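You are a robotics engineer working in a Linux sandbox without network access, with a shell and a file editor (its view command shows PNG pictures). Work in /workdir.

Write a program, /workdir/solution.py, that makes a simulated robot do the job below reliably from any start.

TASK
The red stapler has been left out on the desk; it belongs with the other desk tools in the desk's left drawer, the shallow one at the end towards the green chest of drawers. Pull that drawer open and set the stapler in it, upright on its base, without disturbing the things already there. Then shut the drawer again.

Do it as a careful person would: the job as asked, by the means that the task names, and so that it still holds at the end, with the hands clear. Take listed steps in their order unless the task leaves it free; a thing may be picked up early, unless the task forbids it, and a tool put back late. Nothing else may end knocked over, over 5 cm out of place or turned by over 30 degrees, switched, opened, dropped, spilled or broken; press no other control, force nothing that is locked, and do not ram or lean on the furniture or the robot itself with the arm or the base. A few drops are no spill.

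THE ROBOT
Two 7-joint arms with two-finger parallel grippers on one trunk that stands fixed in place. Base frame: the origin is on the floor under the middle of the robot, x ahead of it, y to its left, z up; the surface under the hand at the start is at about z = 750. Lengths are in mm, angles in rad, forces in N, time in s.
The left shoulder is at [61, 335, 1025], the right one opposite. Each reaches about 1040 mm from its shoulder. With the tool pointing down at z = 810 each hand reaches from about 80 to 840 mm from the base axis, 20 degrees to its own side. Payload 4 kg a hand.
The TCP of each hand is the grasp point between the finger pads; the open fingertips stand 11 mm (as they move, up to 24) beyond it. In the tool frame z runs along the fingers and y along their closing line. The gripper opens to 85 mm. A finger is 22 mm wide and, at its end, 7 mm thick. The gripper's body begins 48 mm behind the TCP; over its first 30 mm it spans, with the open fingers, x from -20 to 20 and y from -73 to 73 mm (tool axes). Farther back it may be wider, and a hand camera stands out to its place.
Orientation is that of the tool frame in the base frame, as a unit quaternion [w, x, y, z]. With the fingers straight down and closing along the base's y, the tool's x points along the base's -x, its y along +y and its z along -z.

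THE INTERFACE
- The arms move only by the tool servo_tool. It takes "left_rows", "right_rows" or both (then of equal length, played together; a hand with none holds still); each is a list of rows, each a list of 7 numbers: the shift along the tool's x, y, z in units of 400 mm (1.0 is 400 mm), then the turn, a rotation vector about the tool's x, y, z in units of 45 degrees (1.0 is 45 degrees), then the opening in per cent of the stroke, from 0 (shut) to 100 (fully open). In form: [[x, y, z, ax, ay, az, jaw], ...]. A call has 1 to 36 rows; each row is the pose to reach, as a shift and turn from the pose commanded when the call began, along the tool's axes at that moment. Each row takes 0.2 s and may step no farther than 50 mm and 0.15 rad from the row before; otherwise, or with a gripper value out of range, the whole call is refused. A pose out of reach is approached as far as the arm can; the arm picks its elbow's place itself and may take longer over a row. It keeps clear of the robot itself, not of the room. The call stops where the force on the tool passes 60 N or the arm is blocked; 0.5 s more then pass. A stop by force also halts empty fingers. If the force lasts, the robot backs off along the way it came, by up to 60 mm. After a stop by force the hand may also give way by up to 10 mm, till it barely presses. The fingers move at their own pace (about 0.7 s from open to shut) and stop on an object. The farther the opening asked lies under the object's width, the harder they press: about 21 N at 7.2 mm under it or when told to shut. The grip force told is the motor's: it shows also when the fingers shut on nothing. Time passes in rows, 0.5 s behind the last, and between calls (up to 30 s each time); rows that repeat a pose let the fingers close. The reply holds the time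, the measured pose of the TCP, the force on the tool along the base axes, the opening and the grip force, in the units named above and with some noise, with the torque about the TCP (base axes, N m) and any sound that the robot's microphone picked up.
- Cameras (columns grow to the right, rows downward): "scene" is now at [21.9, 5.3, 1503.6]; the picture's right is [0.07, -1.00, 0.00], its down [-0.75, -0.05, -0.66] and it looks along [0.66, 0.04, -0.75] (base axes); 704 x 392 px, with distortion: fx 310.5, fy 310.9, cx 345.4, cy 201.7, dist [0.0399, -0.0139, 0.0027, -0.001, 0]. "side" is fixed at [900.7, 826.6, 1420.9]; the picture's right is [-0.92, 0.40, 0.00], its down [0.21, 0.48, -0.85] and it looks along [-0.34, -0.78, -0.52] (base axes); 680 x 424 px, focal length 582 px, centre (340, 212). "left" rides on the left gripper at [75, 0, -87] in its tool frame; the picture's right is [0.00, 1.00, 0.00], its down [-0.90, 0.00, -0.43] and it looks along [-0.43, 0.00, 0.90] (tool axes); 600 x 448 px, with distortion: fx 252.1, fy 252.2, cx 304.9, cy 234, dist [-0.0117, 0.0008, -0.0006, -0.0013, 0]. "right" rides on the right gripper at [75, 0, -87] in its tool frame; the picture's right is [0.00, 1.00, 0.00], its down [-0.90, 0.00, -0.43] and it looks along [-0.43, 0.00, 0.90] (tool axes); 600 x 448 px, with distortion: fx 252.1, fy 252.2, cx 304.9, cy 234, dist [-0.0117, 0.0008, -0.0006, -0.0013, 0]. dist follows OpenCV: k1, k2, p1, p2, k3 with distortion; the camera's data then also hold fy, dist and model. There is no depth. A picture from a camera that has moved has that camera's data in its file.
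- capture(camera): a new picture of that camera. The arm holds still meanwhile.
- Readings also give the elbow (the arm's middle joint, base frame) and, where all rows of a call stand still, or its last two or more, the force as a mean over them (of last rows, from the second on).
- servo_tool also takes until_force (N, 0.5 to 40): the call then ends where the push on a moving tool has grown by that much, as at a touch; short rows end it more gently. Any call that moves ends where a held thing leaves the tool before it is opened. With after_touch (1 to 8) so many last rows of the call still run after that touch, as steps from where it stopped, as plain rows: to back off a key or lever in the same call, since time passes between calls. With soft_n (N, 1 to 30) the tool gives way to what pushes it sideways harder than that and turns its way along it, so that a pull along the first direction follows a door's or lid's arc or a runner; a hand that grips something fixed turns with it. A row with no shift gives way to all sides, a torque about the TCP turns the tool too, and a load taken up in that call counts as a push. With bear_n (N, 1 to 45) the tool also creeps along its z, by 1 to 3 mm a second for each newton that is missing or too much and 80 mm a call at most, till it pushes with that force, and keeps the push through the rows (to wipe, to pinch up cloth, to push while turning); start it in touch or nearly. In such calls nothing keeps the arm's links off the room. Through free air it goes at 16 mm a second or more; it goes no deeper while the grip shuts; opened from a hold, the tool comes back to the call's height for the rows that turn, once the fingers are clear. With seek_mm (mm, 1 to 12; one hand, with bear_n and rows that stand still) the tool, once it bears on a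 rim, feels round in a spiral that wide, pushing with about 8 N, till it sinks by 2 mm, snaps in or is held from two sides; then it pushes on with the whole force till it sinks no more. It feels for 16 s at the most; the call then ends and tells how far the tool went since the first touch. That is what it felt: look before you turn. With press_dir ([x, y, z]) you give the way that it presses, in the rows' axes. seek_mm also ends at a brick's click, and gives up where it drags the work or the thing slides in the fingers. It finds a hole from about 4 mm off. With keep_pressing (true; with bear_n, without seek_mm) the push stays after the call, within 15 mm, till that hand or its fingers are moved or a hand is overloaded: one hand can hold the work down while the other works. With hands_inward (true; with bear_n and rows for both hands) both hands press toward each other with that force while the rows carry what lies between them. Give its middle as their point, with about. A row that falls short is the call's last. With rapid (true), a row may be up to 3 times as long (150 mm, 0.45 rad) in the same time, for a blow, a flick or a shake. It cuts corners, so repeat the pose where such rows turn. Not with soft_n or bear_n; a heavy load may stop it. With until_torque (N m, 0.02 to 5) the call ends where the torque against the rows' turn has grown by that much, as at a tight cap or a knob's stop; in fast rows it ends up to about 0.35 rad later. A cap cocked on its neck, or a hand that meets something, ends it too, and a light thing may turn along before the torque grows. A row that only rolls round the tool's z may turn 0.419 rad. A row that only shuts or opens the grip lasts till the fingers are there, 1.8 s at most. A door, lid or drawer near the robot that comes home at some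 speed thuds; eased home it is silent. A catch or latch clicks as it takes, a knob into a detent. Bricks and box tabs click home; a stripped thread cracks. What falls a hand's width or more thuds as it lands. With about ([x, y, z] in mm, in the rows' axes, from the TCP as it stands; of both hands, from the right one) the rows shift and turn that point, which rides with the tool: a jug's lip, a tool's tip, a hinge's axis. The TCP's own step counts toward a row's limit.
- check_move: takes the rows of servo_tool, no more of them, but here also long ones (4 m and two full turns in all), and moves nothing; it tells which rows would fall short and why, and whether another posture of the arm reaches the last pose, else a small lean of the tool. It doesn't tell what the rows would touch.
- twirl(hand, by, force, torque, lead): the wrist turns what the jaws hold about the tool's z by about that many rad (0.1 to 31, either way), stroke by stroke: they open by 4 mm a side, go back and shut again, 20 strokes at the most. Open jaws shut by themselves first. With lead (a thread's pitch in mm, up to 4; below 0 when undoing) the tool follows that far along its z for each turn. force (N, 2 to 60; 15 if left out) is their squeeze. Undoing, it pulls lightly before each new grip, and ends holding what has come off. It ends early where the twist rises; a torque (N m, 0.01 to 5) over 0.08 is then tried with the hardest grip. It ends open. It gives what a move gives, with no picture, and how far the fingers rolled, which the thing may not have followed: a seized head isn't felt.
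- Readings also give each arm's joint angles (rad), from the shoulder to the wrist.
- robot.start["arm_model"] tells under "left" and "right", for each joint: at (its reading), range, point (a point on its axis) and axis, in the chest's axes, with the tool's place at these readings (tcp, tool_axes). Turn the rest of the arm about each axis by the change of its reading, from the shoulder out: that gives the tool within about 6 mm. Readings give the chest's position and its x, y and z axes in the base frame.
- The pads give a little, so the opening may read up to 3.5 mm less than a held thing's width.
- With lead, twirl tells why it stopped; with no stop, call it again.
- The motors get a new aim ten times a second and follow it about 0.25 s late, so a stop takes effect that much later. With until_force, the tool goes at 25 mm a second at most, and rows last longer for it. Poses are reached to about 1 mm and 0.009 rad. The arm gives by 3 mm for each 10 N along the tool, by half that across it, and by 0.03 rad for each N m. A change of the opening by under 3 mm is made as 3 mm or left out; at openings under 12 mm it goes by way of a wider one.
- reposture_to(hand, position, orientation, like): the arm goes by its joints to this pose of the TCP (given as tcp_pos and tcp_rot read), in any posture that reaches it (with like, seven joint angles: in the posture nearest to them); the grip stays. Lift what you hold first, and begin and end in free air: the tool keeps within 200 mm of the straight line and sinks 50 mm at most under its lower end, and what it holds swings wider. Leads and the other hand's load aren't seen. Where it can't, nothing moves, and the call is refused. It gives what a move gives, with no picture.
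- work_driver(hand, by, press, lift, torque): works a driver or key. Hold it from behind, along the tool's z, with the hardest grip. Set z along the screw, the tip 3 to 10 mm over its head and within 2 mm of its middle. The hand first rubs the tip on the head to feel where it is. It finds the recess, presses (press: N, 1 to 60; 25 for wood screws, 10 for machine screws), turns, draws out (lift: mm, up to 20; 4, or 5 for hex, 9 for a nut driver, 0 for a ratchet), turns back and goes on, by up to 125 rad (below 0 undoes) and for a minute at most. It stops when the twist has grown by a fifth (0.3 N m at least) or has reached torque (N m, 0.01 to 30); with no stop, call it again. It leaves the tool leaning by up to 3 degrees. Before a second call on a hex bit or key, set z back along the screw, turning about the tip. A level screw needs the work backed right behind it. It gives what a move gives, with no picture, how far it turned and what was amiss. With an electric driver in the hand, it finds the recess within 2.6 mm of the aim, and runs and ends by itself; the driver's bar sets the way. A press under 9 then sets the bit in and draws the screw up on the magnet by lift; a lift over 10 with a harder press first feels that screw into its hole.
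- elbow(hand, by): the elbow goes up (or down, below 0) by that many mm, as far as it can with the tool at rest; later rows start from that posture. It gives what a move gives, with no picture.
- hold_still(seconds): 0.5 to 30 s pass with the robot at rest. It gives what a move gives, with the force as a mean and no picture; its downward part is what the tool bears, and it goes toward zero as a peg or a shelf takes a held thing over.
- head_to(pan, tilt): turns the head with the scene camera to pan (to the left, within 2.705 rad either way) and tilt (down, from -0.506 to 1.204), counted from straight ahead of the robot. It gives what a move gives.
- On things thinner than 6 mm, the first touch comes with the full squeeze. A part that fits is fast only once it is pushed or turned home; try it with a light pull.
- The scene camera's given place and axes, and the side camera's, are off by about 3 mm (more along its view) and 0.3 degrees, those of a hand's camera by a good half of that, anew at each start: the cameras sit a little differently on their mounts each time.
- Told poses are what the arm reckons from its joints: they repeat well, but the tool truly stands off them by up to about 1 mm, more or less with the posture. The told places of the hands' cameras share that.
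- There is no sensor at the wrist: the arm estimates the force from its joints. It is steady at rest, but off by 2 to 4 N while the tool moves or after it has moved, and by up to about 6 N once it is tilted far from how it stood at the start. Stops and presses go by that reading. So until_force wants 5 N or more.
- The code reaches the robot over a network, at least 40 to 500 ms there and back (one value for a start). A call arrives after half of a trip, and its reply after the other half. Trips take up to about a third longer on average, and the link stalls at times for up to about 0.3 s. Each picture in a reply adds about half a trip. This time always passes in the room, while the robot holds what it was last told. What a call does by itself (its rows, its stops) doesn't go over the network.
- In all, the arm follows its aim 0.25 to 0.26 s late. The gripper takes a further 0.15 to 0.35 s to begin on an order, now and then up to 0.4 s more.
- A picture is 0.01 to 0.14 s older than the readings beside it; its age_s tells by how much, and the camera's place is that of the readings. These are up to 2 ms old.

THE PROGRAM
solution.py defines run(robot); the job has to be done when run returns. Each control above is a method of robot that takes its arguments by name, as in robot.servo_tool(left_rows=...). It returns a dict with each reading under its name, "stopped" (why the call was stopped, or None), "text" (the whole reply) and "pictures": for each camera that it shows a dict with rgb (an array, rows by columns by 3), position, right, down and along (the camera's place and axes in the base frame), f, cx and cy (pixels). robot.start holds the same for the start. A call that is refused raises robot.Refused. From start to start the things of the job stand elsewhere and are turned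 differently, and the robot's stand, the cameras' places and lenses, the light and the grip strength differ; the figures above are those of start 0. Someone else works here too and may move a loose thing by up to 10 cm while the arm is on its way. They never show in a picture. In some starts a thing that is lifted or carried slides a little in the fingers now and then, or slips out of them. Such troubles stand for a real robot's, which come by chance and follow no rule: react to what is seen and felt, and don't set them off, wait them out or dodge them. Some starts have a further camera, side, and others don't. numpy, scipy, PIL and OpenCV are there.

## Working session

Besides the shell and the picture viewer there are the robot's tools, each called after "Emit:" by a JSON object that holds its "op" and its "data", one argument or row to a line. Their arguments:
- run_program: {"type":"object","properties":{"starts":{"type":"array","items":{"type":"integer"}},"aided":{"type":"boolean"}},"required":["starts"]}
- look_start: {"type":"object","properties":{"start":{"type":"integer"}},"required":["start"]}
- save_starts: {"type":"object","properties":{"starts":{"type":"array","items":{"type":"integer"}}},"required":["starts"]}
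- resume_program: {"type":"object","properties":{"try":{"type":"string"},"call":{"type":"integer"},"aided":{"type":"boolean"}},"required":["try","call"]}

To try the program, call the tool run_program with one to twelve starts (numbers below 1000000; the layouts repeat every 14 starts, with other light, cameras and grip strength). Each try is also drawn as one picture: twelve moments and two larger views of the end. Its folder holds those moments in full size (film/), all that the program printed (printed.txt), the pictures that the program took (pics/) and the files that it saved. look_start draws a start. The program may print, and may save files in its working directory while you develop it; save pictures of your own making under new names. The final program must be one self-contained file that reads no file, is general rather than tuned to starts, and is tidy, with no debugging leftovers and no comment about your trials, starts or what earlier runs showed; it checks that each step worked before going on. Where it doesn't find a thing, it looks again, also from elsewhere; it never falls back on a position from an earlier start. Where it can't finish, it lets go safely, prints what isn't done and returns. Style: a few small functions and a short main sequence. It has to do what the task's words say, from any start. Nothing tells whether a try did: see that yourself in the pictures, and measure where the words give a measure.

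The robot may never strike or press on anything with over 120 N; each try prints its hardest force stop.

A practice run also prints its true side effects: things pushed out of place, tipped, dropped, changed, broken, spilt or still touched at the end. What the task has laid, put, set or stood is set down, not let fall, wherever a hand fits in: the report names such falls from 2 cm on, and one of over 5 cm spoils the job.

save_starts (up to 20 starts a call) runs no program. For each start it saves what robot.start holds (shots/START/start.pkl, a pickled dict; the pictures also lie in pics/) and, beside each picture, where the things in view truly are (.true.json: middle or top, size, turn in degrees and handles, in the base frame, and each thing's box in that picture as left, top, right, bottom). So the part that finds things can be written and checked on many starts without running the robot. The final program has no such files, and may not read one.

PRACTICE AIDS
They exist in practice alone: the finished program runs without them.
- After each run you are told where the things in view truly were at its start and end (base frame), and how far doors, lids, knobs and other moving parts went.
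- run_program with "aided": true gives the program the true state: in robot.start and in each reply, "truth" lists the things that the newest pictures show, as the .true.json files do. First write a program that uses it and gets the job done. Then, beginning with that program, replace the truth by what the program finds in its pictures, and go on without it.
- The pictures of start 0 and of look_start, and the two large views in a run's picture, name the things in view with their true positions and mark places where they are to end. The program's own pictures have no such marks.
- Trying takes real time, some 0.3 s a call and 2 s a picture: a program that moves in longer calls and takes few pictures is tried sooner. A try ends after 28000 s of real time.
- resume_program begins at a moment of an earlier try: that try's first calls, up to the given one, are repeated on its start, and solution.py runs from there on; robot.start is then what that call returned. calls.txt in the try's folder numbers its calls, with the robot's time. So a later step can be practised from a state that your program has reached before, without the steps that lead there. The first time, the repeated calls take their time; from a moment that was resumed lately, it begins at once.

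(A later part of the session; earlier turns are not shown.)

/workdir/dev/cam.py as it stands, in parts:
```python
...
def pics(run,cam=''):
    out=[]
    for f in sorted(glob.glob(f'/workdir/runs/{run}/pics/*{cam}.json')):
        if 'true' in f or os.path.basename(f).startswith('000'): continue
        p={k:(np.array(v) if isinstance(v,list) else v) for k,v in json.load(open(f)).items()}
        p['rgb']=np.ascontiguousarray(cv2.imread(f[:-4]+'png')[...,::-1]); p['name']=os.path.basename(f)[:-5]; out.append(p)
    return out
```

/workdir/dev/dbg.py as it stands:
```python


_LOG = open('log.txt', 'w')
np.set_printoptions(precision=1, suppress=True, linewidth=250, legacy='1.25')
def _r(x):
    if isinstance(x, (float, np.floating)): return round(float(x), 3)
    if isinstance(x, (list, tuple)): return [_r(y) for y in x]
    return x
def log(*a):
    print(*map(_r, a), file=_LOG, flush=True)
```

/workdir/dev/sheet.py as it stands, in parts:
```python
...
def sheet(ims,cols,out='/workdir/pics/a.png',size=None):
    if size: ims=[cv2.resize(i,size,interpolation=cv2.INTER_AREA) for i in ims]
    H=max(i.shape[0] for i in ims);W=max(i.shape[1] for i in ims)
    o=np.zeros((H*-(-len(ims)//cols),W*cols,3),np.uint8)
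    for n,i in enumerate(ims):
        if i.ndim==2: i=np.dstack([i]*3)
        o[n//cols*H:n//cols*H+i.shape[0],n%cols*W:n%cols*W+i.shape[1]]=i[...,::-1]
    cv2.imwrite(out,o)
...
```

```bash
cd /workdir; cat mk.sh; wc dev/sol.py; cat dev/sol.py
```

```text
#!/bin/sh
cd /workdir
if [ "$1" = final ]; then grep -v '#DBG' dev/sol.py > solution.py; else cat dev/sol.py dev/dbg.py > solution.py; fi
  656  3676 30417 dev/sol.py
"""Open the desk's left drawer, stand the red stapler in it and shut the drawer again."""
from collections import namedtuple
from itertools import product

import cv2
import numpy as np
from scipy.ndimage import median_filter
from scipy.spatial.transform import Rotation

UP = np.array([0.0, 0.0, 1.0])

# Sizes of the desk, the stapler and the robot, in mm.
DESK_Z, KNOB_Z, DRAWER_FLOOR_Z, DRAWER_RIM_Z = 750, 655, 607, 712
EDGE_TO_KNOB, CORNER_TO_KNOB, KNOB_SIZE = 10, 430, 35
KNOB_TO_INSIDE, DRAWER_HALF_WIDTH, PULL = 58, 325, 340
COVER_LENGTH, COVER_WIDTH, COVER_HEIGHT, BASE_WIDTH, BASE_THICKNESS = 140, 34, 43, 38, 8
GRIP_HEIGHT, LIFT, FINGERTIP = 32, 20, 24
HAND_LENGTH, WRIST_REACH, STROKE = 310, 715, 85
CAMERA_PLACE, CAMERA_TILT = np.array([75.0, 0.0, -87.0]), 25.5
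HAND_CORNERS = np.array([(x, side * y, z) for side in (-1, 1) for x, y, z in (
    (0, 45, 15), (20, 70, -48), (-20, 70, -48), (115, 25, -75), (-60, 35, -75), (-60, 45, -130), (-55, 45, -200))])

Blob = namedtuple("Blob", "centre axis length width")
Grasp = namedtuple("Grasp", "arm foot point axis pitch roll")


class Unfinished(Exception):
    """A step of the job could not be done."""


# ---------------------------------------------------------------- geometry

def unit(v):
    return v / np.linalg.norm(v)


def level(v):
    return unit(v * [1, 1, 0])


def turned(v, degrees):
    return Rotation.from_euler("z", degrees, degrees=True).apply(v)


def hand_axes(heading, pitch=0.0, roll=0.0):
    """Tool axes: fingers down, camera towards heading, then rolled and pitched up that way."""
    down = np.column_stack([heading, np.cross(heading, UP), -UP])
    return down @ Rotation.from_euler("XY", [roll, pitch], degrees=True).as_matrix()


class Desk:
    """Frame with its origin on the floor under the knob of the shut drawer."""

    def __init__(self, knob, inward):
        self.knob, self.inward, self.left = knob, inward, np.cross(UP, inward)
        self.opening = 0.0

    def point(self, depth, left, z):
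        return (self.knob * [1, 1, 0] + np.multiply.outer(depth, self.inward)
                + np.multiply.outer(left, self.left) + UP * z)

    def depth_left(self, point):
        return (point - self.knob) @ self.inward, (point - self.knob) @ self.left

    def has_room(self, pos, axes):
        """Whether a hand at pos is clear of the desk's edge and of the open drawer's walls."""
        corners = pos[..., None, :] + HAND_CORNERS @ axes.T
        depth, left = self.depth_left(corners)
        inside = (depth > KNOB_TO_INSIDE - self.opening + 10) & (abs(left) < DRAWER_HALF_WIDTH - 10)
        return (((corners[..., 2] > DESK_Z + 5) | (depth < -EDGE_TO_KNOB - 25))
                & ((corners[..., 2] > DRAWER_RIM_Z + 10) | inside)).all(axis=-1)


def at_height(point, z):
    return point * [1, 1, 0] + z * UP


# ---------------------------------------------------------------- the arms

class Arm:
    def __init__(self, robot, side):
        model = robot.start["arm_model"][side]
        self.robot, self.side, self.jaw = robot, side, STROKE
        self.shoulder = np.add(robot.start["chest position"], model["point"][1])
        self.swivel_sign = np.sign(model["axis"][0][2])
        self.read(robot.start)

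    def read(self, reply):
        """Note the hand's state; return why the call stopped early, or None."""
        self.pos = np.array(reply[self.side + "_tcp_pos"])
        self.axes = Rotation.from_quat(np.roll(reply[self.side + "_tcp_rot"], -1)).as_matrix()
        self.width = reply[self.side + "_grip_width"]
        log(self.side, self.pos, 'w', self.width, 'F', reply[self.side + "_force"], 'q', reply[self.side + "_joint angles"], 't', reply['t'], reply['stopped'], [l for l in reply['text'].split('\n') if 'sound' in l or 'heard' in l])  #DBG
        return reply["stopped"]

    def reaches(self, pos, axes):
        return np.linalg.norm(pos - HAND_LENGTH * axes[:, 2] - self.shoulder) <= WRIST_REACH

    def servo(self, steps, **options):
        rows = [[*map(float, step), 100 * self.jaw / STROKE] for step in steps]
        return self.read(self.robot.servo_tool(**{self.side + "_rows": rows}, **options))

    def move(self, pos, axes=None, step=35, **options):
        """Go in a straight line, step mm a row; return why it stopped early, or None."""
        axes = self.axes if axes is None else axes
        while True:
            shift = self.axes.T @ (pos - self.pos)
            turn = Rotation.from_matrix(self.axes.T @ axes).as_rotvec()
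            count = int(max(np.linalg.norm(shift) / step, np.linalg.norm(turn) / 0.12)) + 1
            whole, before = np.r_[shift / 400, turn / (np.pi / 4)], self.pos
            stopped = self.servo([whole * (i + 1) / count for i in range(min(count, 36))], **options)
            if stopped or count <= 36 or np.linalg.norm(self.pos - before) < step:
                return stopped

    def feel(self, pos, axes, step, force):
        """Go towards pos; whether something is met. A stop counts once a new push gets no farther."""
        for _ in range(6):
            before = self.pos
            if not self.move(pos, axes, step, until_force=force):
                return False
            if np.linalg.norm(self.pos - before) < 3:
                break
        return True

    def go(self, pos, axes=None):
        """A move through free air, which has to arrive."""
        if self.move(pos, axes) or np.linalg.norm(self.pos - pos) > 15:
            raise Unfinished(f"the {self.side} hand could not go where it had to")

    def swing(self, pos, axes):
        """Go by the joints into a posture with the elbow up and the wrist untwisted."""
        wrist = unit(pos - HAND_LENGTH * axes[:, 2] - self.shoulder)
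        lift, elbow = np.arccos(wrist[2]) - 0.6, 1.6
        like = [self.swivel_sign * np.arctan2(wrist[1], wrist[0]), lift, 0, elbow, 0,
                np.arccos(np.clip(axes[2, 2], -1, 1)) - lift - elbow, 0]
        quat = np.roll(Rotation.from_matrix(axes).as_quat(), 1)
        if self.read(self.robot.reposture_to(hand=self.side, position=pos.tolist(), orientation=quat.tolist(),
                                             like=[float(q) for q in like])):
            raise Unfinished(f"the {self.side} arm was stopped on its way")

    def park(self):
        """Stand high at the robot's side, out of the head camera's view."""
        pos = np.array([400.0, np.sign(self.shoulder[1]) * 470, DESK_Z + 300])
        if np.linalg.norm(self.pos - pos) > 5:
            self.swing(pos, hand_axes(np.array([1.0, 0.0, 0.0])))

    def set_jaw(self, mm):
        self.jaw = mm
        self.servo([np.zeros(6)] * 2)

    def holds(self, width):
        return abs(self.width - width) < 6

    def picture(self):
        return self.robot.capture(camera=self.side)["pictures"][self.side]

    def look_down(self, point, distance, heading=None):
        """Picture a point from as steeply above as the arm reaches, clear of the fingers."""
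        heading = level(point - self.shoulder) if heading is None else heading
        for pitch in range(18, 70, 4):
            axes = hand_axes(heading, pitch)
            sight = hand_axes(heading, pitch - CAMERA_TILT + 8)[:, 2]
            pos = point - distance * sight - axes @ CAMERA_PLACE
            if self.reaches(pos, axes):
                self.go(pos, axes)
                return self.picture()
        raise Unfinished(f"the {self.side} hand cannot get near enough to look")


# ---------------------------------------------------------------- pictures

def lens(pic):
    matrix = np.array([[pic["f"], 0, pic["cx"]], [0, pic.get("fy", pic["f"]), pic["cy"]], [0, 0, 1]])
    return matrix, np.array(pic.get("dist", np.zeros(5))), np.array([pic["right"], pic["down"], pic["along"]])


def colours(pic):
    """Per pixel, in logarithms: brightness, red over green, green over blue."""
    r, g, b = cv2.split(np.log(cv2.GaussianBlur(pic["rgb"].astype(np.float32), (0, 0), 0.7) + 12))
    return np.dstack([g, r - g, g - b])


def sample(pic, points):
    """The colours at a grid of points in the room; NaN where they are out of view."""
    matrix, dist, axes = lens(pic)
    local = (points.reshape(-1, 3) - pic["position"]) @ axes.T
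    pixels = cv2.projectPoints(local, np.zeros(3), np.zeros(3), matrix, dist)[0].astype(np.float32)
    pixels[local[:, 2] < 0.5 * np.linalg.norm(local, axis=1)] = -9
    return cv2.remap(colours(pic), pixels.reshape(*points.shape[:2], 2), None, cv2.INTER_LINEAR,
                     borderValue=(np.nan,) * 3)


def blobs(pic, mask, origin, u, v):
    """The patches of a mask, as rectangles in the plane through origin along u and v."""
    matrix, dist, axes = lens(pic)
    mask = cv2.morphologyEx(mask.astype(np.uint8), cv2.MORPH_OPEN, np.ones((3, 3), np.uint8))
    normal, eye, found = np.cross(u, v), np.array(pic["position"]), []
    for outline in cv2.findContours(mask, cv2.RETR_LIST, cv2.CHAIN_APPROX_SIMPLE)[0]:
        flat = cv2.undistortPoints(outline.astype(np.float64), matrix, dist)[:, 0]
        rays = np.c_[flat, np.ones(len(flat))] @ axes
        along = (origin - eye) @ normal / (rays @ normal)
        if along.min() > 0:
            points = (eye + rays * along[:, None] - origin) @ np.c_[u, v]
            (a, b), size, angle = cv2.minAreaRect(points.astype(np.float32))
            angle = np.radians(angle + 90 * (size[1] > size[0]))
            found.append(Blob(origin + a * u + b * v, np.cos(angle) * u + np.sin(angle) * v, max(size), min(size)))
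    return found


def red_blobs(pic, z):
    colour = colours(pic)
    return blobs(pic, colour[..., 1] - colour[..., 2] > 0.42, UP * z, *np.eye(3)[:2])


def nearest(found, point):
    return min(found, key=lambda blob: np.linalg.norm(blob.centre - point), default=None)


def intersect(pics, found):
    """Where the lines of sight to a blob cross; None if it is missing or they pass each other."""
    if any(blob is None for blob in found):
        return None
    eyes = [np.array(pic["position"]) for pic in pics]
    rays = [unit(blob.centre - eye) for blob, eye in zip(found, eyes)]
    across = [np.eye(3) - np.outer(ray, ray) for ray in rays]
    point = np.linalg.solve(sum(across), sum(m @ eye for m, eye in zip(across, eyes)))
    log('intersect', point, [np.linalg.norm(m @ (point - eye)) for m, eye in zip(across, eyes)], [(b.length, b.width) for b in found])  #DBG
    return point if all(np.linalg.norm(m @ (point - eye)) < 4 for m, eye in zip(across, eyes)) else None


def head_picture(robot, pan, tilt):
    robot.head_to(pan=pan, tilt=tilt)
    return robot.capture(camera="scene")["pictures"]["scene"]


# ---------------------------------------------------------------- finding things

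def desk_top_points(pic):
    """Points at desk height that show its wood, which is brighter and yellower than the floor's."""
    x, y = np.meshgrid(np.arange(-300, 1400, 8.0), np.arange(-1300, 1300, 8.0))
    grid = np.dstack([x, y, np.full_like(x, DESK_Z)])
    bright, red, yellow = np.moveaxis(sample(pic, grid), -1, 0)
    hue, warmth = red - yellow, red + yellow
    wood = (bright > 4.5) & (warmth > 0.35) & (red > 0.1) & (hue < 0.03)
    if wood.sum() < 500:
        return np.empty((0, 3))
    yellowest = wood & (hue < np.percentile(hue[wood], 30))
    return grid[wood & (hue < np.median(hue[yellowest]) + 0.1) & (warmth > np.median(warmth[yellowest]) - 0.2)]


def fit_edge(pics, edge, lefts):
    """Make the line of the desk's edge exact by the step in brightness across it."""
    depths, points = np.arange(-30, 31, 1.0), []
    for pic in pics:
        bright = sample(pic, edge.point(*np.meshgrid(depths, lefts), DESK_Z))[..., 0]
        rise = bright[:, 4:] - bright[:, :-4]
        seen = rise.max(axis=1) > 0.1
        points += list(np.c_[lefts[seen], depths[rise[seen].argmax(axis=1) + 2]])
    dx, dy, x, y = cv2.fitLine(np.float32(points), cv2.DIST_WELSCH, 0, 0.01, 0.001)[:, 0]
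    return Desk(edge.point(y, x, DESK_Z), unit(edge.inward - dy / dx * edge.left))


def desk_in(pics):
    """The desk's frame, roughly, from its front edge and left corner; None if not seen."""
    top, edges = np.vstack([desk_top_points(pic) for pic in pics]), []
    for inward in (turned([1, 0, 0], degrees) for degrees in range(-100, 101)):
        counts = np.histogram(top @ inward, bins=125, range=(100, 1100))[0]
        steps = np.convolve(counts, [1] * 4 + [-1] * 4, "valid")
        edges.append((steps.max(), Desk((132 + 8 * steps.argmax()) * inward, inward)))
    edge = max(edges, key=lambda edge: edge[0])[1]
    depth, left = edge.depth_left(top)
    counts, lefts = np.histogram(left[(depth > 15) & (depth < 95)], bins=np.arange(-1400, 1401, 10))
    lefts = lefts[:-1][counts > 8]
    if len(lefts) < 70:
        return None
    edge = fit_edge(pics, edge, lefts)
    corner = edge.point(0, (lefts[-1] * edge.left - edge.knob) @ edge.left, DESK_Z)
    return Desk(corner + EDGE_TO_KNOB * edge.inward - CORNER_TO_KNOB * edge.left + (KNOB_Z - DESK_Z) * UP, edge.inward)


def find_desk(robot):
    for pans, tilt in (((0.5, -0.5), 0.8), ((1.0, 0.0, -1.0), 0.7)):
        desk = desk_in([head_picture(robot, pan, tilt) for pan in pans])
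        if desk:
            return desk
    raise Unfinished("the desk was not found")


def centre_on_rim(pic, blob):
    """Shift a knob's patch, which a highlight may have cut into, to the middle of its outline."""
    sight = unit(blob.centre - pic["position"])
    u = level(np.cross(UP, sight))
    a, b = np.meshgrid(*[np.arange(-30, 30.1, 0.5)] * 2)
    grid = blob.centre + a[..., None] * u + b[..., None] * np.cross(sight, u)
    colour = cv2.GaussianBlur(np.nan_to_num(sample(pic, grid)), (0, 0), 1)
    edges = np.linalg.norm(np.gradient(colour, axis=(0, 1)), axis=(0, 3)) ** 0.5
    rim = np.exp(-(np.hypot(a, b) - KNOB_SIZE / 2 + 0.5) ** 2)[20:-20, 20:-20]
    fit = cv2.matchTemplate(np.float32(edges), np.float32(rim), cv2.TM_CCORR)
    return blob._replace(centre=grid[40:-40, 40:-40].reshape(-1, 3)[fit.argmax()])


def knob_in(pic, desk, guess):
    """The round patch, warmer than the grey front, that lies nearest to guess."""
    strip = guess + np.arange(-150, 150, 5)[:, None, None] * desk.left + np.arange(-20, 20, 5)[:, None] * UP
    front = np.nanmedian(sample(pic, strip)[..., 1:].sum(axis=2))
    found = blobs(pic, colours(pic)[..., 1:].sum(axis=2) > front + 0.2, guess, desk.left, UP)
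    blob = nearest([blob for blob in found if 0.5 < blob.width / KNOB_SIZE and blob.length / KNOB_SIZE < 1.5
                    and abs(blob.centre[2] - KNOB_Z) < 25 and np.linalg.norm(blob.centre - guess) < 250], guess)
    return blob and centre_on_rim(pic, blob)


def measure_knob(arm, desk, guess):
    """Locate the knob from two places in front of it; None if it is not seen."""
    pics = []
    for aside in (-55, 55):
< truncated lines 321-334 >
...eturn Desk(knob, desk.inward)
    raise Unfinished("the left drawer's knob was not found")


def stapler_guesses(robot, desk):
    """Red patches of about the stapler's size on the desk or in the drawer, best first."""
    for pan, tilt in ((-0.1, 0.85), (-0.7, 0.85), (0.5, 0.85)):
        pic, found = head_picture(robot, pan, tilt), []
        for z, depths in ((DESK_Z, (-20, 450)), (DRAWER_FLOOR_Z, (-desk.opening, 60))):
            for blob in red_blobs(pic, z + COVER_HEIGHT):
                if (depths[0] < desk.depth_left(blob.centre)[0] < depths[1] and np.hypot(*blob.centre[:2]) < 1150
                        and 80 < blob.length < 190 and 14 < blob.width < 70):
                    found.append(blob)
        yield from sorted(found, key=lambda blob: abs(blob.length - COVER_LENGTH))


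def measure_stapler(arm, guess):
    """Locate the red cover from two places above it, with its darker side to the left; None if not seen."""
    aside = 45 * np.cross(UP, level(guess - arm.shoulder))
    pics = [arm.look_down(guess + aside, 320), arm.look_down(guess - aside, 320)]

    def covers(z):
        return [nearest([blob for blob in red_blobs(pic, z) if 70 < blob.length < 230 and 10 < blob.width < 70],
                        guess) for pic in pics]

    def brightness_left_of(axis):
        strip = Desk(centre, axis).point(*np.meshgrid(np.arange(-40, 41, 5), np.arange(30, 45, 2)), centre[2])
        return sum(np.nanmean(sample(pic, strip)[..., 0]) for pic in pics)

    centre = intersect(pics, covers(guess[2]))
    cover = None if centre is None else covers(centre[2])[1]
    if cover and abs(cover.length - COVER_LENGTH) < 20:
        return cover._replace(centre=centre, axis=min(cover.axis, -cover.axis, key=brightness_left_of))
    return None


def find_stapler(robot, arms, desk):
    for arm in arms:
        arm.park()
    for guess in stapler_guesses(robot, desk):
        arm = min(arms, key=lambda arm: np.linalg.norm(guess.centre - arm.shoulder))
        cover = measure_stapler(arm, guess.centre)
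        if cover:
            return cover
        arm.park()
    raise Unfinished("the stapler was not found")


def free_floor(pic, desk):
    """Map of the open drawer's floor, 2 mm a cell: the distance to the nearest thing or wall."""
    depths = np.arange(KNOB_TO_INSIDE - desk.opening, -EDGE_TO_KNOB, 2.0)
    lefts = np.arange(-DRAWER_HALF_WIDTH, DRAWER_HALF_WIDTH, 2.0)
    grid = desk.point(*np.meshgrid(depths, lefts, indexing="ij"), DRAWER_FLOOR_Z)
    colour = np.nan_to_num(sample(pic, grid + 4 * UP))
    wood = np.median(colour[colour[..., 0] > np.median(colour[..., 0])], axis=0)
    tint = cv2.GaussianBlur(colour, (0, 0), 0.8)[..., 1:]
    taken = ((np.linalg.norm(tint - median_filter(tint, (15, 15, 1)), axis=2) > 0.07)
             | (np.linalg.norm(tint - wood[1:], axis=2) > 0.22) | (colour[..., 0] < wood[0] - 1))
    labels = cv2.connectedComponents(taken.astype(np.uint8))[1]
    taken &= np.bincount(labels.ravel())[labels] > 70
    return grid, 2 * cv2.distanceTransform(np.pad(np.uint8(~taken), 1), cv2.DIST_L2, 5)[1:-1, 1:-1]


def find_spot(desk, floor, pitch=0, roll=0):
    """The place and heading in the drawer with the most room for the stapler and the fingers, or None."""
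    (grid, room), spots = floor, []
    for heading, order in ((desk.inward, 1), (desk.left, -1), (-desk.left, -1)):
        margin = np.minimum(*(cv2.erode(room, np.ones(cells[::order], np.uint8), borderValue=0)
                              for cells in ((75, 19), (11, 37))))
        margin *= desk.has_room(grid + GRIP_HEIGHT * UP, hand_axes(heading, pitch, roll))
        ease = cv2.blur(margin, (5, 5))
        spots.append((ease.max(), grid.reshape(-1, 3)[ease.argmax()], heading))
    log('spots', [(s[0], desk.depth_left(s[1])) for s in spots])  #DBG
    return next(((place, heading) for margin, place, heading in spots if margin > 15), None)


def survey_drawer(arm, desk):
    for depth, aside, distance in ((185, 0, 450), (150, -150, 330), (150, 150, 330)):
        middle = desk.point(depth - desk.opening, aside, DRAWER_FLOOR_Z)
        floor = free_floor(arm.look_down(middle, distance, desk.inward), desk)
        if find_spot(desk, floor):
            return floor
    raise Unfinished("no free place was seen in the drawer")


# ---------------------------------------------------------------- the drawer

def knob_pose(desk, opening, back=0):
    """The hand on the knob: nearly level under the desk's edge, steeper as the drawer comes out."""
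    axes = hand_axes(desk.inward, np.interp(opening, [60, PULL], [80, 40]))
    return desk.knob - (opening + back) * desk.inward - 7 * axes[:, 2], axes


def before_knob(desk, aside=0):
    return desk.point(-200, aside, KNOB_Z + 60), hand_axes(desk.inward, 75)


def above_knob(desk):
    return desk.point(-desk.opening - 25, 0, DESK_Z + 70), hand_axes(desk.inward, 10)


def slide_drawer(arm, desk, legs):
    """Grip the knob, take it through legs of (opening, step, force) and let go; whether it met a stop."""
    arm.jaw, met = 60, False
    arm.go(*knob_pose(desk, desk.opening, back=25))
    arm.move(*knob_pose(desk, desk.opening), step=6, until_force=10)
    arm.set_jaw(0)
    for opening, step, force in legs:
        if arm.holds(KNOB_SIZE) and not met:
            met = arm.feel(*knob_pose(desk, opening), step, force)
            desk.opening = max(0, -desk.depth_left(arm.pos + 7 * arm.axes[:, 2])[0])
    arm.set_jaw(60)
    arm.go(arm.pos - 20 * desk.inward)
    return met


def open_drawer(arm, desk):
    for _ in range(3):
        slide_drawer(arm, desk, [(opening, 10, 25) for opening in (60, PULL) if opening > desk.opening])
        if desk.opening > PULL - 30:
            arm.go(*above_knob(desk))
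            return
    raise Unfinished("the drawer did not come open")


def shut_drawer(arm, desk):
    legs = (60, 10, 25), (12, 10, 25), (-15, 1.5, 13)
    arm.go(*above_knob(desk))
    for _ in range(3):
        home = slide_drawer(arm, desk, [leg for leg in legs if leg[0] < desk.opening])
        knob = measure_knob(arm, desk, desk.knob - desk.opening * desk.inward)
        if knob is not None:
            desk.opening = -desk.depth_left(knob)[0]
            log('opening', desk.opening, home)  #DBG
            if home and desk.opening < 9:
                arm.go(*before_knob(desk))
                return
    raise Unfinished("the drawer could not be shut")


# ---------------------------------------------------------------- the stapler

def in_drawer(point):
    return point[2] < DESK_Z - 20


def ground(point):
    """What lies under a point: the drawer's floor or the desk's top."""
    return at_height(point, DRAWER_FLOOR_Z if in_drawer(point) else DESK_Z)


def on_side(cover):
    return cover.width < 0.8 * COVER_WIDTH


def stands(cover):
    return not on_side(cover) and abs(cover.centre[2] - ground(cover.centre)[2] - COVER_HEIGHT) < 16


def foot_of(cover):
    """The middle of the stapler's base; if it lies on its side, where that will be once it is stood up."""
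    if on_side(cover):
        return ground(cover.centre) + (COVER_HEIGHT + BASE_WIDTH / 2) * np.cross(UP, cover.axis)
    return ground(cover.centre) if stands(cover) else cover.centre - COVER_HEIGHT * UP


def plan_grasp(arms, desk, cover):
    """The most upright grip across the cover that an arm reaches and has room for, or None.

    A leaning hand grips higher, and a steeply leaning one nearer to the close end.
    """
    foot = foot_of(cover)
    leans = sorted(product(range(0, 67, 3), range(-30, 31, 3)), key=lambda lean: lean[0] + 8 * abs(lean[1]))
    for (pitch, roll), arm in product(leans, sorted(arms, key=lambda arm: np.linalg.norm(foot - arm.shoulder))):
        axis = cover.axis * np.sign(cover.axis @ (foot - arm.shoulder))
        axes = hand_axes(axis, pitch, roll)
        point = foot + (GRIP_HEIGHT + pitch / 6 + abs(roll) / 3) * UP - np.interp(pitch, [42, 60], [0, 45]) * axis
        if (arm.reaches(point + LIFT * UP, axes) and arm.reaches(point - 75 * axes[:, 2], axes)
                and desk.has_room(point, axes)):
            return Grasp(arm, foot, point, axis, pitch, roll)
    return None


def stand_up(grasp, cover):
    """Roll the stapler from its side onto its base, with the fingertips on the base's upper edge."""
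    arm, axes, out = grasp.arm, hand_axes(grasp.axis, grasp.pitch, grasp.roll), np.cross(UP, cover.axis)
    edge = ground(cover.centre) + (COVER_HEIGHT - 7) * out + BASE_WIDTH * UP - FINGERTIP * axes[:, 2]
    angles, span = np.radians(np.arange(0, 66, 4))[:, None], BASE_WIDTH - BASE_THICKNESS
    arc = (span * np.sin(angles) + BASE_THICKNESS * angles) * out + (span * (np.cos(angles) - 1) - 3) * UP
    arm.jaw = 0
    arm.go(at_height(edge, DESK_Z + 110), axes)
    arm.go(edge + 25 * UP)
    if arm.feel(edge - 8 * UP, axes, 3, 6) and arm.pos[2] < edge[2] + 12:
        arm.servo(np.c_[arc @ arm.axes / 400, np.zeros_like(arc)])
        arm.move(arm.pos + 25 * out, step=8)
    arm.go(at_height(arm.pos, DESK_Z + 110))
    arm.jaw = 56


def in_line(grasp):
    """Whether the hand's camera shows the cover lying as the grasp expects it."""
    found = red_blobs(grasp.arm.picture(), grasp.foot[2] + COVER_HEIGHT)
    seen = nearest([blob for blob in found if blob.length > 70], grasp.foot)
    if seen is None:
        log('still None')  #DBG
        return False
    far_end = (seen.centre - grasp.foot) @ grasp.axis + seen.length / 2
    aside = (seen.centre - grasp.foot) @ np.cross(UP, grasp.axis)
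    log('still', far_end - COVER_LENGTH / 2, aside, seen.axis @ grasp.axis, seen.length, seen.width)  #DBG
    return (abs(far_end - COVER_LENGTH / 2) < 18 + grasp.pitch / 3 and abs(aside) < 9
            and abs(seen.axis @ grasp.axis) > np.cos(np.radians(7)))


def pick_up(grasp):
    arm, axes = grasp.arm, hand_axes(grasp.axis, grasp.pitch, grasp.roll)
    above = grasp.point - 75 * axes[:, 2]
    arm.jaw = 75
    if in_drawer(grasp.foot):
        arm.go(at_height(above, DESK_Z + 110), axes)
    arm.go(above, axes)
    if in_line(grasp) and not arm.move(grasp.point, step=8, until_force=8) and in_line(grasp):
        arm.set_jaw(0)
        return arm.holds(COVER_WIDTH) and not arm.move(grasp.point + LIFT * UP, step=8) and arm.holds(COVER_WIDTH)
    return False


def plan_carry(grasp, desk, floor):
    """The way for the stapler's foot, ending where it is to stand, and the hand's axes on it.

    If this grip does not suit the drawer, the way leads to a place on the desk that allows a better one.
    """
    suits = grasp.pitch <= 30 and abs(grasp.roll) <= 12
    spot = find_spot(desk, floor, grasp.pitch, grasp.roll / 2) if suits else None
    near = desk.point(90, np.clip(desk.depth_left(grasp.arm.shoulder)[1], -300, 100), DESK_Z)
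    place, heading = spot or (near, grasp.axis)
    if in_drawer(place) == in_drawer(grasp.foot):
        path = [place + LIFT * UP]
    elif in_drawer(place):
        path = [desk.point(70, desk.depth_left(place)[1], DESK_Z + LIFT), at_height(place, DESK_Z + LIFT),
                place + 45 * UP]
    else:
        clear = desk.point(-170, desk.depth_left(grasp.foot)[1], grasp.foot[2] + LIFT)
        path = [clear, at_height(clear, DESK_Z + 45), place + 45 * UP]
    return path + [place], hand_axes(heading, grasp.pitch, grasp.roll / 2)


def deliver(grasp, path, axes):
    """Carry the stapler along the path and feel it down onto the end; whether it came to rest there."""
    arm, points = grasp.arm, np.array(path) + grasp.point - grasp.foot
    if any(arm.move(point, axes, step=20) or not arm.holds(COVER_WIDTH) for point in points[:-1]):
        return False
    arm.feel(points[-1] - UP, axes, 5, 6)
    return arm.holds(COVER_WIDTH) and arm.pos[2] < points[-1][2] + 42


def move_stapler(grasp, desk, floor):
    """Pick the stapler up and set it down; return where, or None. If the way is blocked, put it back."""
    arm, place = grasp.arm, None
    if pick_up(grasp):
        path, axes = plan_carry(grasp, desk, floor)
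        if deliver(grasp, path, axes):
            place = path[-1]
        elif arm.holds(COVER_WIDTH):
            way_back = [at_height(point, path[0][2]) for point in (arm.pos, grasp.foot)] + [grasp.foot]
            deliver(grasp, way_back, hand_axes(grasp.axis, grasp.pitch, grasp.roll))
    arm.picture()  #DBG
    let_go(arm)
    arm.go(at_height(arm.pos, max(arm.pos[2], DESK_Z + 110)))
    return place


def let_go(arm):
    if arm.jaw == 0:
        arm.set_jaw(56)
    arm.move(arm.pos - 55 * arm.axes[:, 2])


def stow_stapler(robot, arms, desk, floor):
    """Look and act in turns, until the stapler has been set down in the drawer and is seen standing there."""
    cover = find_stapler(robot, arms, desk)
    for _ in range(10):
        log('cover', cover, np.degrees(np.arctan2(cover.axis[1], cover.axis[0])), desk.depth_left(cover.centre))  #DBG
        grasp = plan_grasp(arms, desk, cover)
        if grasp is None:
            if stands(cover) and in_drawer(cover.centre):
                return
            cover = find_stapler(robot, arms, desk)
            continue
        log('grasp', grasp.arm.side + ' side' * on_side(cover), grasp[3:])  #DBG
        for arm in arms:
            if arm is not grasp.arm:
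                arm.park()
        place = stand_up(grasp, cover) if on_side(cover) else move_stapler(grasp, desk, floor)
        guess = (grasp.foot if place is None else place) + COVER_HEIGHT * UP
        cover = measure_stapler(grasp.arm, guess) or find_stapler(robot, arms, desk)
        if place is not None and in_drawer(place) and stands(cover) and np.linalg.norm(cover.centre - guess) < 35:
            log('final', cover, desk.depth_left(cover.centre))  #DBG
            return
    raise Unfinished("the stapler could not be set upright into the drawer")


# ---------------------------------------------------------------- the job

def run(robot):
    arms = [Arm(robot, side) for side in ("left", "right")]
    to_do = ["open the drawer", "set the stapler in it", "shut the drawer"]
    try:
        for arm in arms:
            arm.park()
        desk = find_desk(robot)
        log('desk', desk.knob, np.degrees(np.arctan2(desk.inward[1], desk.inward[0])))  #DBG
        puller = min(arms, key=lambda arm: np.linalg.norm(desk.point(-HAND_LENGTH, 0, KNOB_Z) - arm.shoulder))
        desk = find_knob(puller, desk)
        open_drawer(puller, desk)
        log('opened', desk.opening)  #DBG
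        to_do.pop(0)
        stow_stapler(robot, arms, desk, survey_drawer(puller, desk))
        to_do.pop(0)
        for arm in arms:
            arm.park()
        shut_drawer(puller, desk)
        print("The stapler stands in the drawer, and the drawer is shut.")
    except (Unfinished, robot.Refused) as trouble:
        for arm in arms:
            if arm.jaw == 0:
                arm.feel(at_height(arm.pos, DRAWER_FLOOR_Z + GRIP_HEIGHT), arm.axes, 5, 7)
                let_go(arm)
        print(f"Stopped, as {trouble}. Not done: {', '.join(to_do)}.")
```

```bash
cd /workdir; sed -n 318,337p dev/sol.py; cat dev/harness_drop.py; cat dev/dbg.py; cat dev/sum.sh; ls; ls tries 2>/dev/null | tail -20; ./mk.sh
```

```text
    return intersect(pics, [knob_in(pic, desk, guess) for pic in pics])


def find_knob(arm, desk):
    """The desk's frame, made exact by the hand's camera."""
    arm.swing(*before_knob(desk))
    for aside in (0, -90, 90):
        arm.go(*before_knob(desk, aside))
        seen = knob_in(arm.picture(), desk, desk.knob)
        knob = measure_knob(arm, desk, seen.centre) if seen else None
        if knob is not None and np.linalg.norm(knob - seen.centre) < 30:
            return Desk(knob, desk.inward)
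    raise Unfinished("the left drawer's knob was not found")


def stapler_guesses(robot, desk):
    """Red patches of about the stapler's size on the desk or in the drawer, best first."""
    for pan, tilt in ((-0.1, 0.85), (-0.7, 0.85), (0.5, 0.85)):
        pic, found = head_picture(robot, pan, tilt), []
        for z, depths in ((DESK_Z, (-20, 450)), (DRAWER_FLOOR_Z, (-desk.opening, 60))):

_deliver, _n = deliver, [0]
_run = run
MODE = [None]
def deliver(grasp, path, axes):
    if in_drawer(path[-1]) and not in_drawer(grasp.foot) and _n[0] == 0:
        _n[0] = 1
        arm, points = grasp.arm, np.array(path) + grasp.point - grasp.foot
        arm.move(points[0], axes, step=20)
        f = MODE[0]
        goal = points[0] + f * (points[1] - points[0])
        shift = arm.axes.T @ (goal - arm.pos)
        k = int(np.linalg.norm(shift) / 20) + 1
        rows = [[*map(float, shift * (i + 1) / k / 400), 0, 0, 0, 0 if i < k - 2 else 48] for i in range(k + 3)]
        arm.read(arm.robot.servo_tool(**{arm.side + '_rows': rows}))
        arm.robot.hold_still(seconds=1.0)
        arm.set_jaw(0)
        log('DROPPED at', f)
        return False
    return _deliver(grasp, path, axes)
def run(robot):
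    import zlib
    h = zlib.crc32(robot.start['pictures']['scene']['rgb'].tobytes())
    MODE[0] = 0.2 + 0.65 * (h % 1000) / 1000
    print('drop at', round(MODE[0], 2))
    _run(robot)


_LOG = open('log.txt', 'w')
np.set_printoptions(precision=1, suppress=True, linewidth=250, legacy='1.25')
def _r(x):
    if isinstance(x, (float, np.floating)): return round(float(x), 3)
    if isinstance(x, (list, tuple)): return [_r(y) for y in x]
    return x
def log(*a):
    print(*map(_r, a), file=_LOG, flush=True)
#!/bin/sh
cd /workdir
for d in runs/$1*; do echo "$d $(grep -h '^opened' $d/log.txt | cut -c1-12) $(grep -h '^grasp\|^still\|^final\|^opening\|held thing\|passed its limit\|blocked' $d/log.txt | sed -E 's/^grasp (.)[a-z]* (s?).*\), ([0-9-]+), ([0-9-]+)\]/G\1\2(\3,\4)/; s/^still (-?[0-9]+)\.[0-9]* (-?[0-9]+)\..*/s(\1,\2)/; s/^final .*\] \[(-?[0-9]+)\.[0-9]*, (-?[0-9]+)\..*/F(\1,\2)/; s/^opening (.{4}).*/o\1/; s/^[a-z]* (\[[^]]*\]).*held thing.*/LOST\1/; s/^[a-z]* (\[[^]]*\]).*passed its limit.*/HIT\1/' | tr '\n' ' ') z=$(grep -B9 '^final' $d/log.txt | grep ' w 3' | tail -n1 | sed -E 's/.* ([0-9.]+) *\] w.*/\1/') $(cat $d/printed.txt | grep -v 'The stapler stands')"; done
dev
mk.sh
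pics
runs
shots
solution.py
start0
truth.py
```

```bash
cd /workdir; ls runs | tail -12; ls runs/014*45* ; cat dev/show.py; cat dev/sheet.py; dev/sum.sh 014
```

```text
013_start1
013_start10
013_start12
013_start9
014_start43
014_start45
014_start47
014_start48
014_start51
014_start53
014_start54
014_start55
calls.txt
film
film.png
log.txt
pics
printed.txt
solution.py
import sys; from cam import *; from sheet import sheet
ps=pics(sys.argv[1]); 
if len(sys.argv)>2: ps=eval('ps'+sys.argv[2]) if sys.argv[2][0]=='[' else [p for p in ps if p['name'][:3] in sys.argv[2:]]
for p in ps: cv2.putText(p['rgb'],p['name'],(5,25),0,.8,(0,255,0),2)
sheet([p['rgb'] for p in ps],4 if len(ps)>6 else 3,size=(450,336) if len(ps)>6 else (600,448))
import sys; from cam import *
def sheet(ims,cols,out='/workdir/pics/a.png',size=None):
    if size: ims=[cv2.resize(i,size,interpolation=cv2.INTER_AREA) for i in ims]
    H=max(i.shape[0] for i in ims);W=max(i.shape[1] for i in ims)
    o=np.zeros((H*-(-len(ims)//cols),W*cols,3),np.uint8)
    for n,i in enumerate(ims):
        if i.ndim==2: i=np.dstack([i]*3)
        o[n//cols*H:n//cols*H+i.shape[0],n%cols*W:n%cols*W+i.shape[1]]=i[...,::-1]
    cv2.imwrite(out,o)
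if __name__=='__main__':
    sheet([load(sys.argv[1],int(i))['pic']['rgb'] for i in sys.argv[2:]],3)
runs/014_start43 opened 338.8 Gr(9,0) s(-0,0) s(0,-0) Gr(0,0) s(-2,-1) s(-3,-2) F(-156,-231) o-0.2  z=638.5 drop at 0.41
runs/014_start45 opened 337.9 Gr(0,0) s(-0,-1) s(-0,-3)  z= drop at 0.4
Stopped, as the stapler was not found. Not done: set the stapler in it, shut the drawer.
runs/014_start47 opened 340.4 Gr(0,0) s(-3,-0) s(-3,-0) LOST[ 614.2 -198.8  803.1] Gr(0,0) s(-1,-0) s(-2,-0) F(-159,-211) o-1.1  z=638.4 drop at 0.34
runs/014_start48 opened 340.1 Gr(0,0) s(0,-0) still None Gr(0,0) s(1,-0) s(1,-0)  z= drop at 0.56
Stopped, as the stapler was not found. Not done: set the stapler in it, shut the drawer.
runs/014_start51 opened 338.7 Gr(0,0) s(-1,-0) s(-2,-1) Gr(24,0) s(6,-1) s(6,-2) F(-158,-237) o-0.9  z=653. drop at 0.82
runs/014_start53 opened 338.4 Gr(21,0) s(4,2) s(4,1)  z= drop at 0.5
Stopped, as the stapler could not be set upright into the drawer. Not done: set the stapler in it, shut the drawer.
runs/014_start54 opened 340.1 Gr(15,0) s(-1,-0) s(-2,-0) Gls(24,0) Gls(24,0) Gl(24,0) s(1,-0) s(1,-0) F(-160,-237) o3.44  z=642.7 drop at 0.6
runs/014_start55 opened 340.4 Gr(0,0) s(1,-1) s(1,-1)  z= drop at 0.77
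Stopped, as the stapler was not found. Not done: set the stapler in it, shut the drawer.
```

```bash
cd /workdir/dev; for s in 45 48 53 55; do ls ../runs/014_start$s/pics | grep png | tr '\n' ' '; echo; done; python3 - <<'E'
from cam import *
from sheet import sheet
ims=[]
for s in (45,48,53,55):
    ps=pics(f'../runs/014_start{s}') if False else None
E
sed -n 1,40p cam.py
```

```text
000_left.png 000_right.png 000_scene.png 000_side.png 006_scene.png 008_scene.png 012_left.png 014_left.png 017_left.png 031_left.png 035_scene.png 037_right.png 039_right.png 042_right.png 044_right.png 053_right.png 059_right.png 062_right.png 065_scene.png 067_scene.png 069_scene.png 
000_left.png 000_right.png 000_scene.png 000_side.png 006_scene.png 008_scene.png 012_left.png 014_left.png 017_left.png 030_left.png 034_scene.png 036_right.png 039_right.png 041_right.png 044_right.png 045_right.png 050_right.png 052_right.png 055_right.png 057_right.png 067_right.png 073_right.png 075_right.png 078_scene.png 080_scene.png 082_scene.png 
000_left.png 000_right.png 000_scene.png 000_side.png 006_scene.png 008_scene.png 012_left.png 014_left.png 016_left.png 030_left.png 034_scene.png 036_right.png 038_right.png 041_right.png 043_right.png 052_right.png 058_right.png 061_right.png 064_scene.png 066_right.png 069_right.png 072_scene.png 074_right.png 076_right.png 080_scene.png 082_right.png 084_right.png 088_scene.png 090_right.png 092_right.png 096_scene.png 098_right.png 100_right.png 104_scene.png 106_right.png 108_right.png 112_scene.png 114_right.png 116_right.png 120_scene.png 122_right.png 124_right.png 128_scene.png 130_right.png 132_right.png 136_scene.png 138_right.png 140_right.png 
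000_left.png 000_right.png 000_scene.png 000_side.png 006_scene.png 008_scene.png 012_left.png 014_left.png 016_left.png 030_left.png 034_scene.png 036_right.png 039_right.png 041_right.png 044_right.png 052_right.png 058_right.png 061_right.png 064_scene.png 066_right.png 068_right.png 072_scene.png 074_right.png 077_right.png 080_scene.png 082_right.png 084_right.png 
import numpy as np, cv2, pickle, glob
UP=np.array([0,0,1.])
def K(p): return np.array([[p['f'],0,p['cx']],[0,p.get('fy',p['f']),p['cy']],[0,0,1.]]), np.array(p.get('dist',np.zeros(5)),float)
def axes(p): return np.array([p['right'],p['down'],p['along']],float)
def project(p,X):
    X=np.asarray(X,float); c=(X.reshape(-1,3)-p['position'])@axes(p).T
    uv,_=cv2.projectPoints(c,np.zeros(3),np.zeros(3),*K(p)); return uv.reshape(X.shape[:-1]+(2,))
def rays(p,uv):
    uv=np.asarray(uv,float); n=cv2.undistortPoints(uv.reshape(-1,1,2),*K(p)).reshape(-1,2)
    d=np.c_[n,np.ones(len(n))]@axes(p); return (d/np.linalg.norm(d,axis=1)[:,None]).reshape(uv.shape[:-1]+(3,))
def onz(p,uv,z):
    d=rays(p,uv); return p['position']+d*((z-p['position'][2])/d[...,2])[...,None]
def load(run,i): return pickle.load(open(glob.glob(f'/workdir/runs/{run}/cap_{i:02d}_*.pkl')[0],'rb'))
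import json,os
def pics(run,cam=''):
    out=[]
    for f in sorted(glob.glob(f'/workdir/runs/{run}/pics/*{cam}.json')):
        if 'true' in f or os.path.basename(f).startswith('000'): continue
        p={k:(np.array(v) if isinstance(v,list) else v) for k,v in json.load(open(f)).items()}
        p['rgb']=np.ascontiguousarray(cv2.imread(f[:-4]+'png')[...,::-1]); p['name']=os.path.basename(f)[:-5]; out.append(p)
    return out
```

```bash
cd /workdir/dev; python3 - <<'E'
from cam import *
from sheet import sheet
ims=[]
for s,names in ((45,('053','059','065')),(48,('067','073','078')),(53,('052','058','066')),(55,('052','058','066'))):
    for p in pics(f'014_start{s}'):
        if p['name'][:3] in names:
            cv2.putText(p['rgb'],f"{s} {p['name']}",(5,25),0,.8,(0,255,0),2); ims.append(p['rgb'])
sheet(ims,3,size=(600,420))
E
```

```text
(no output)
```

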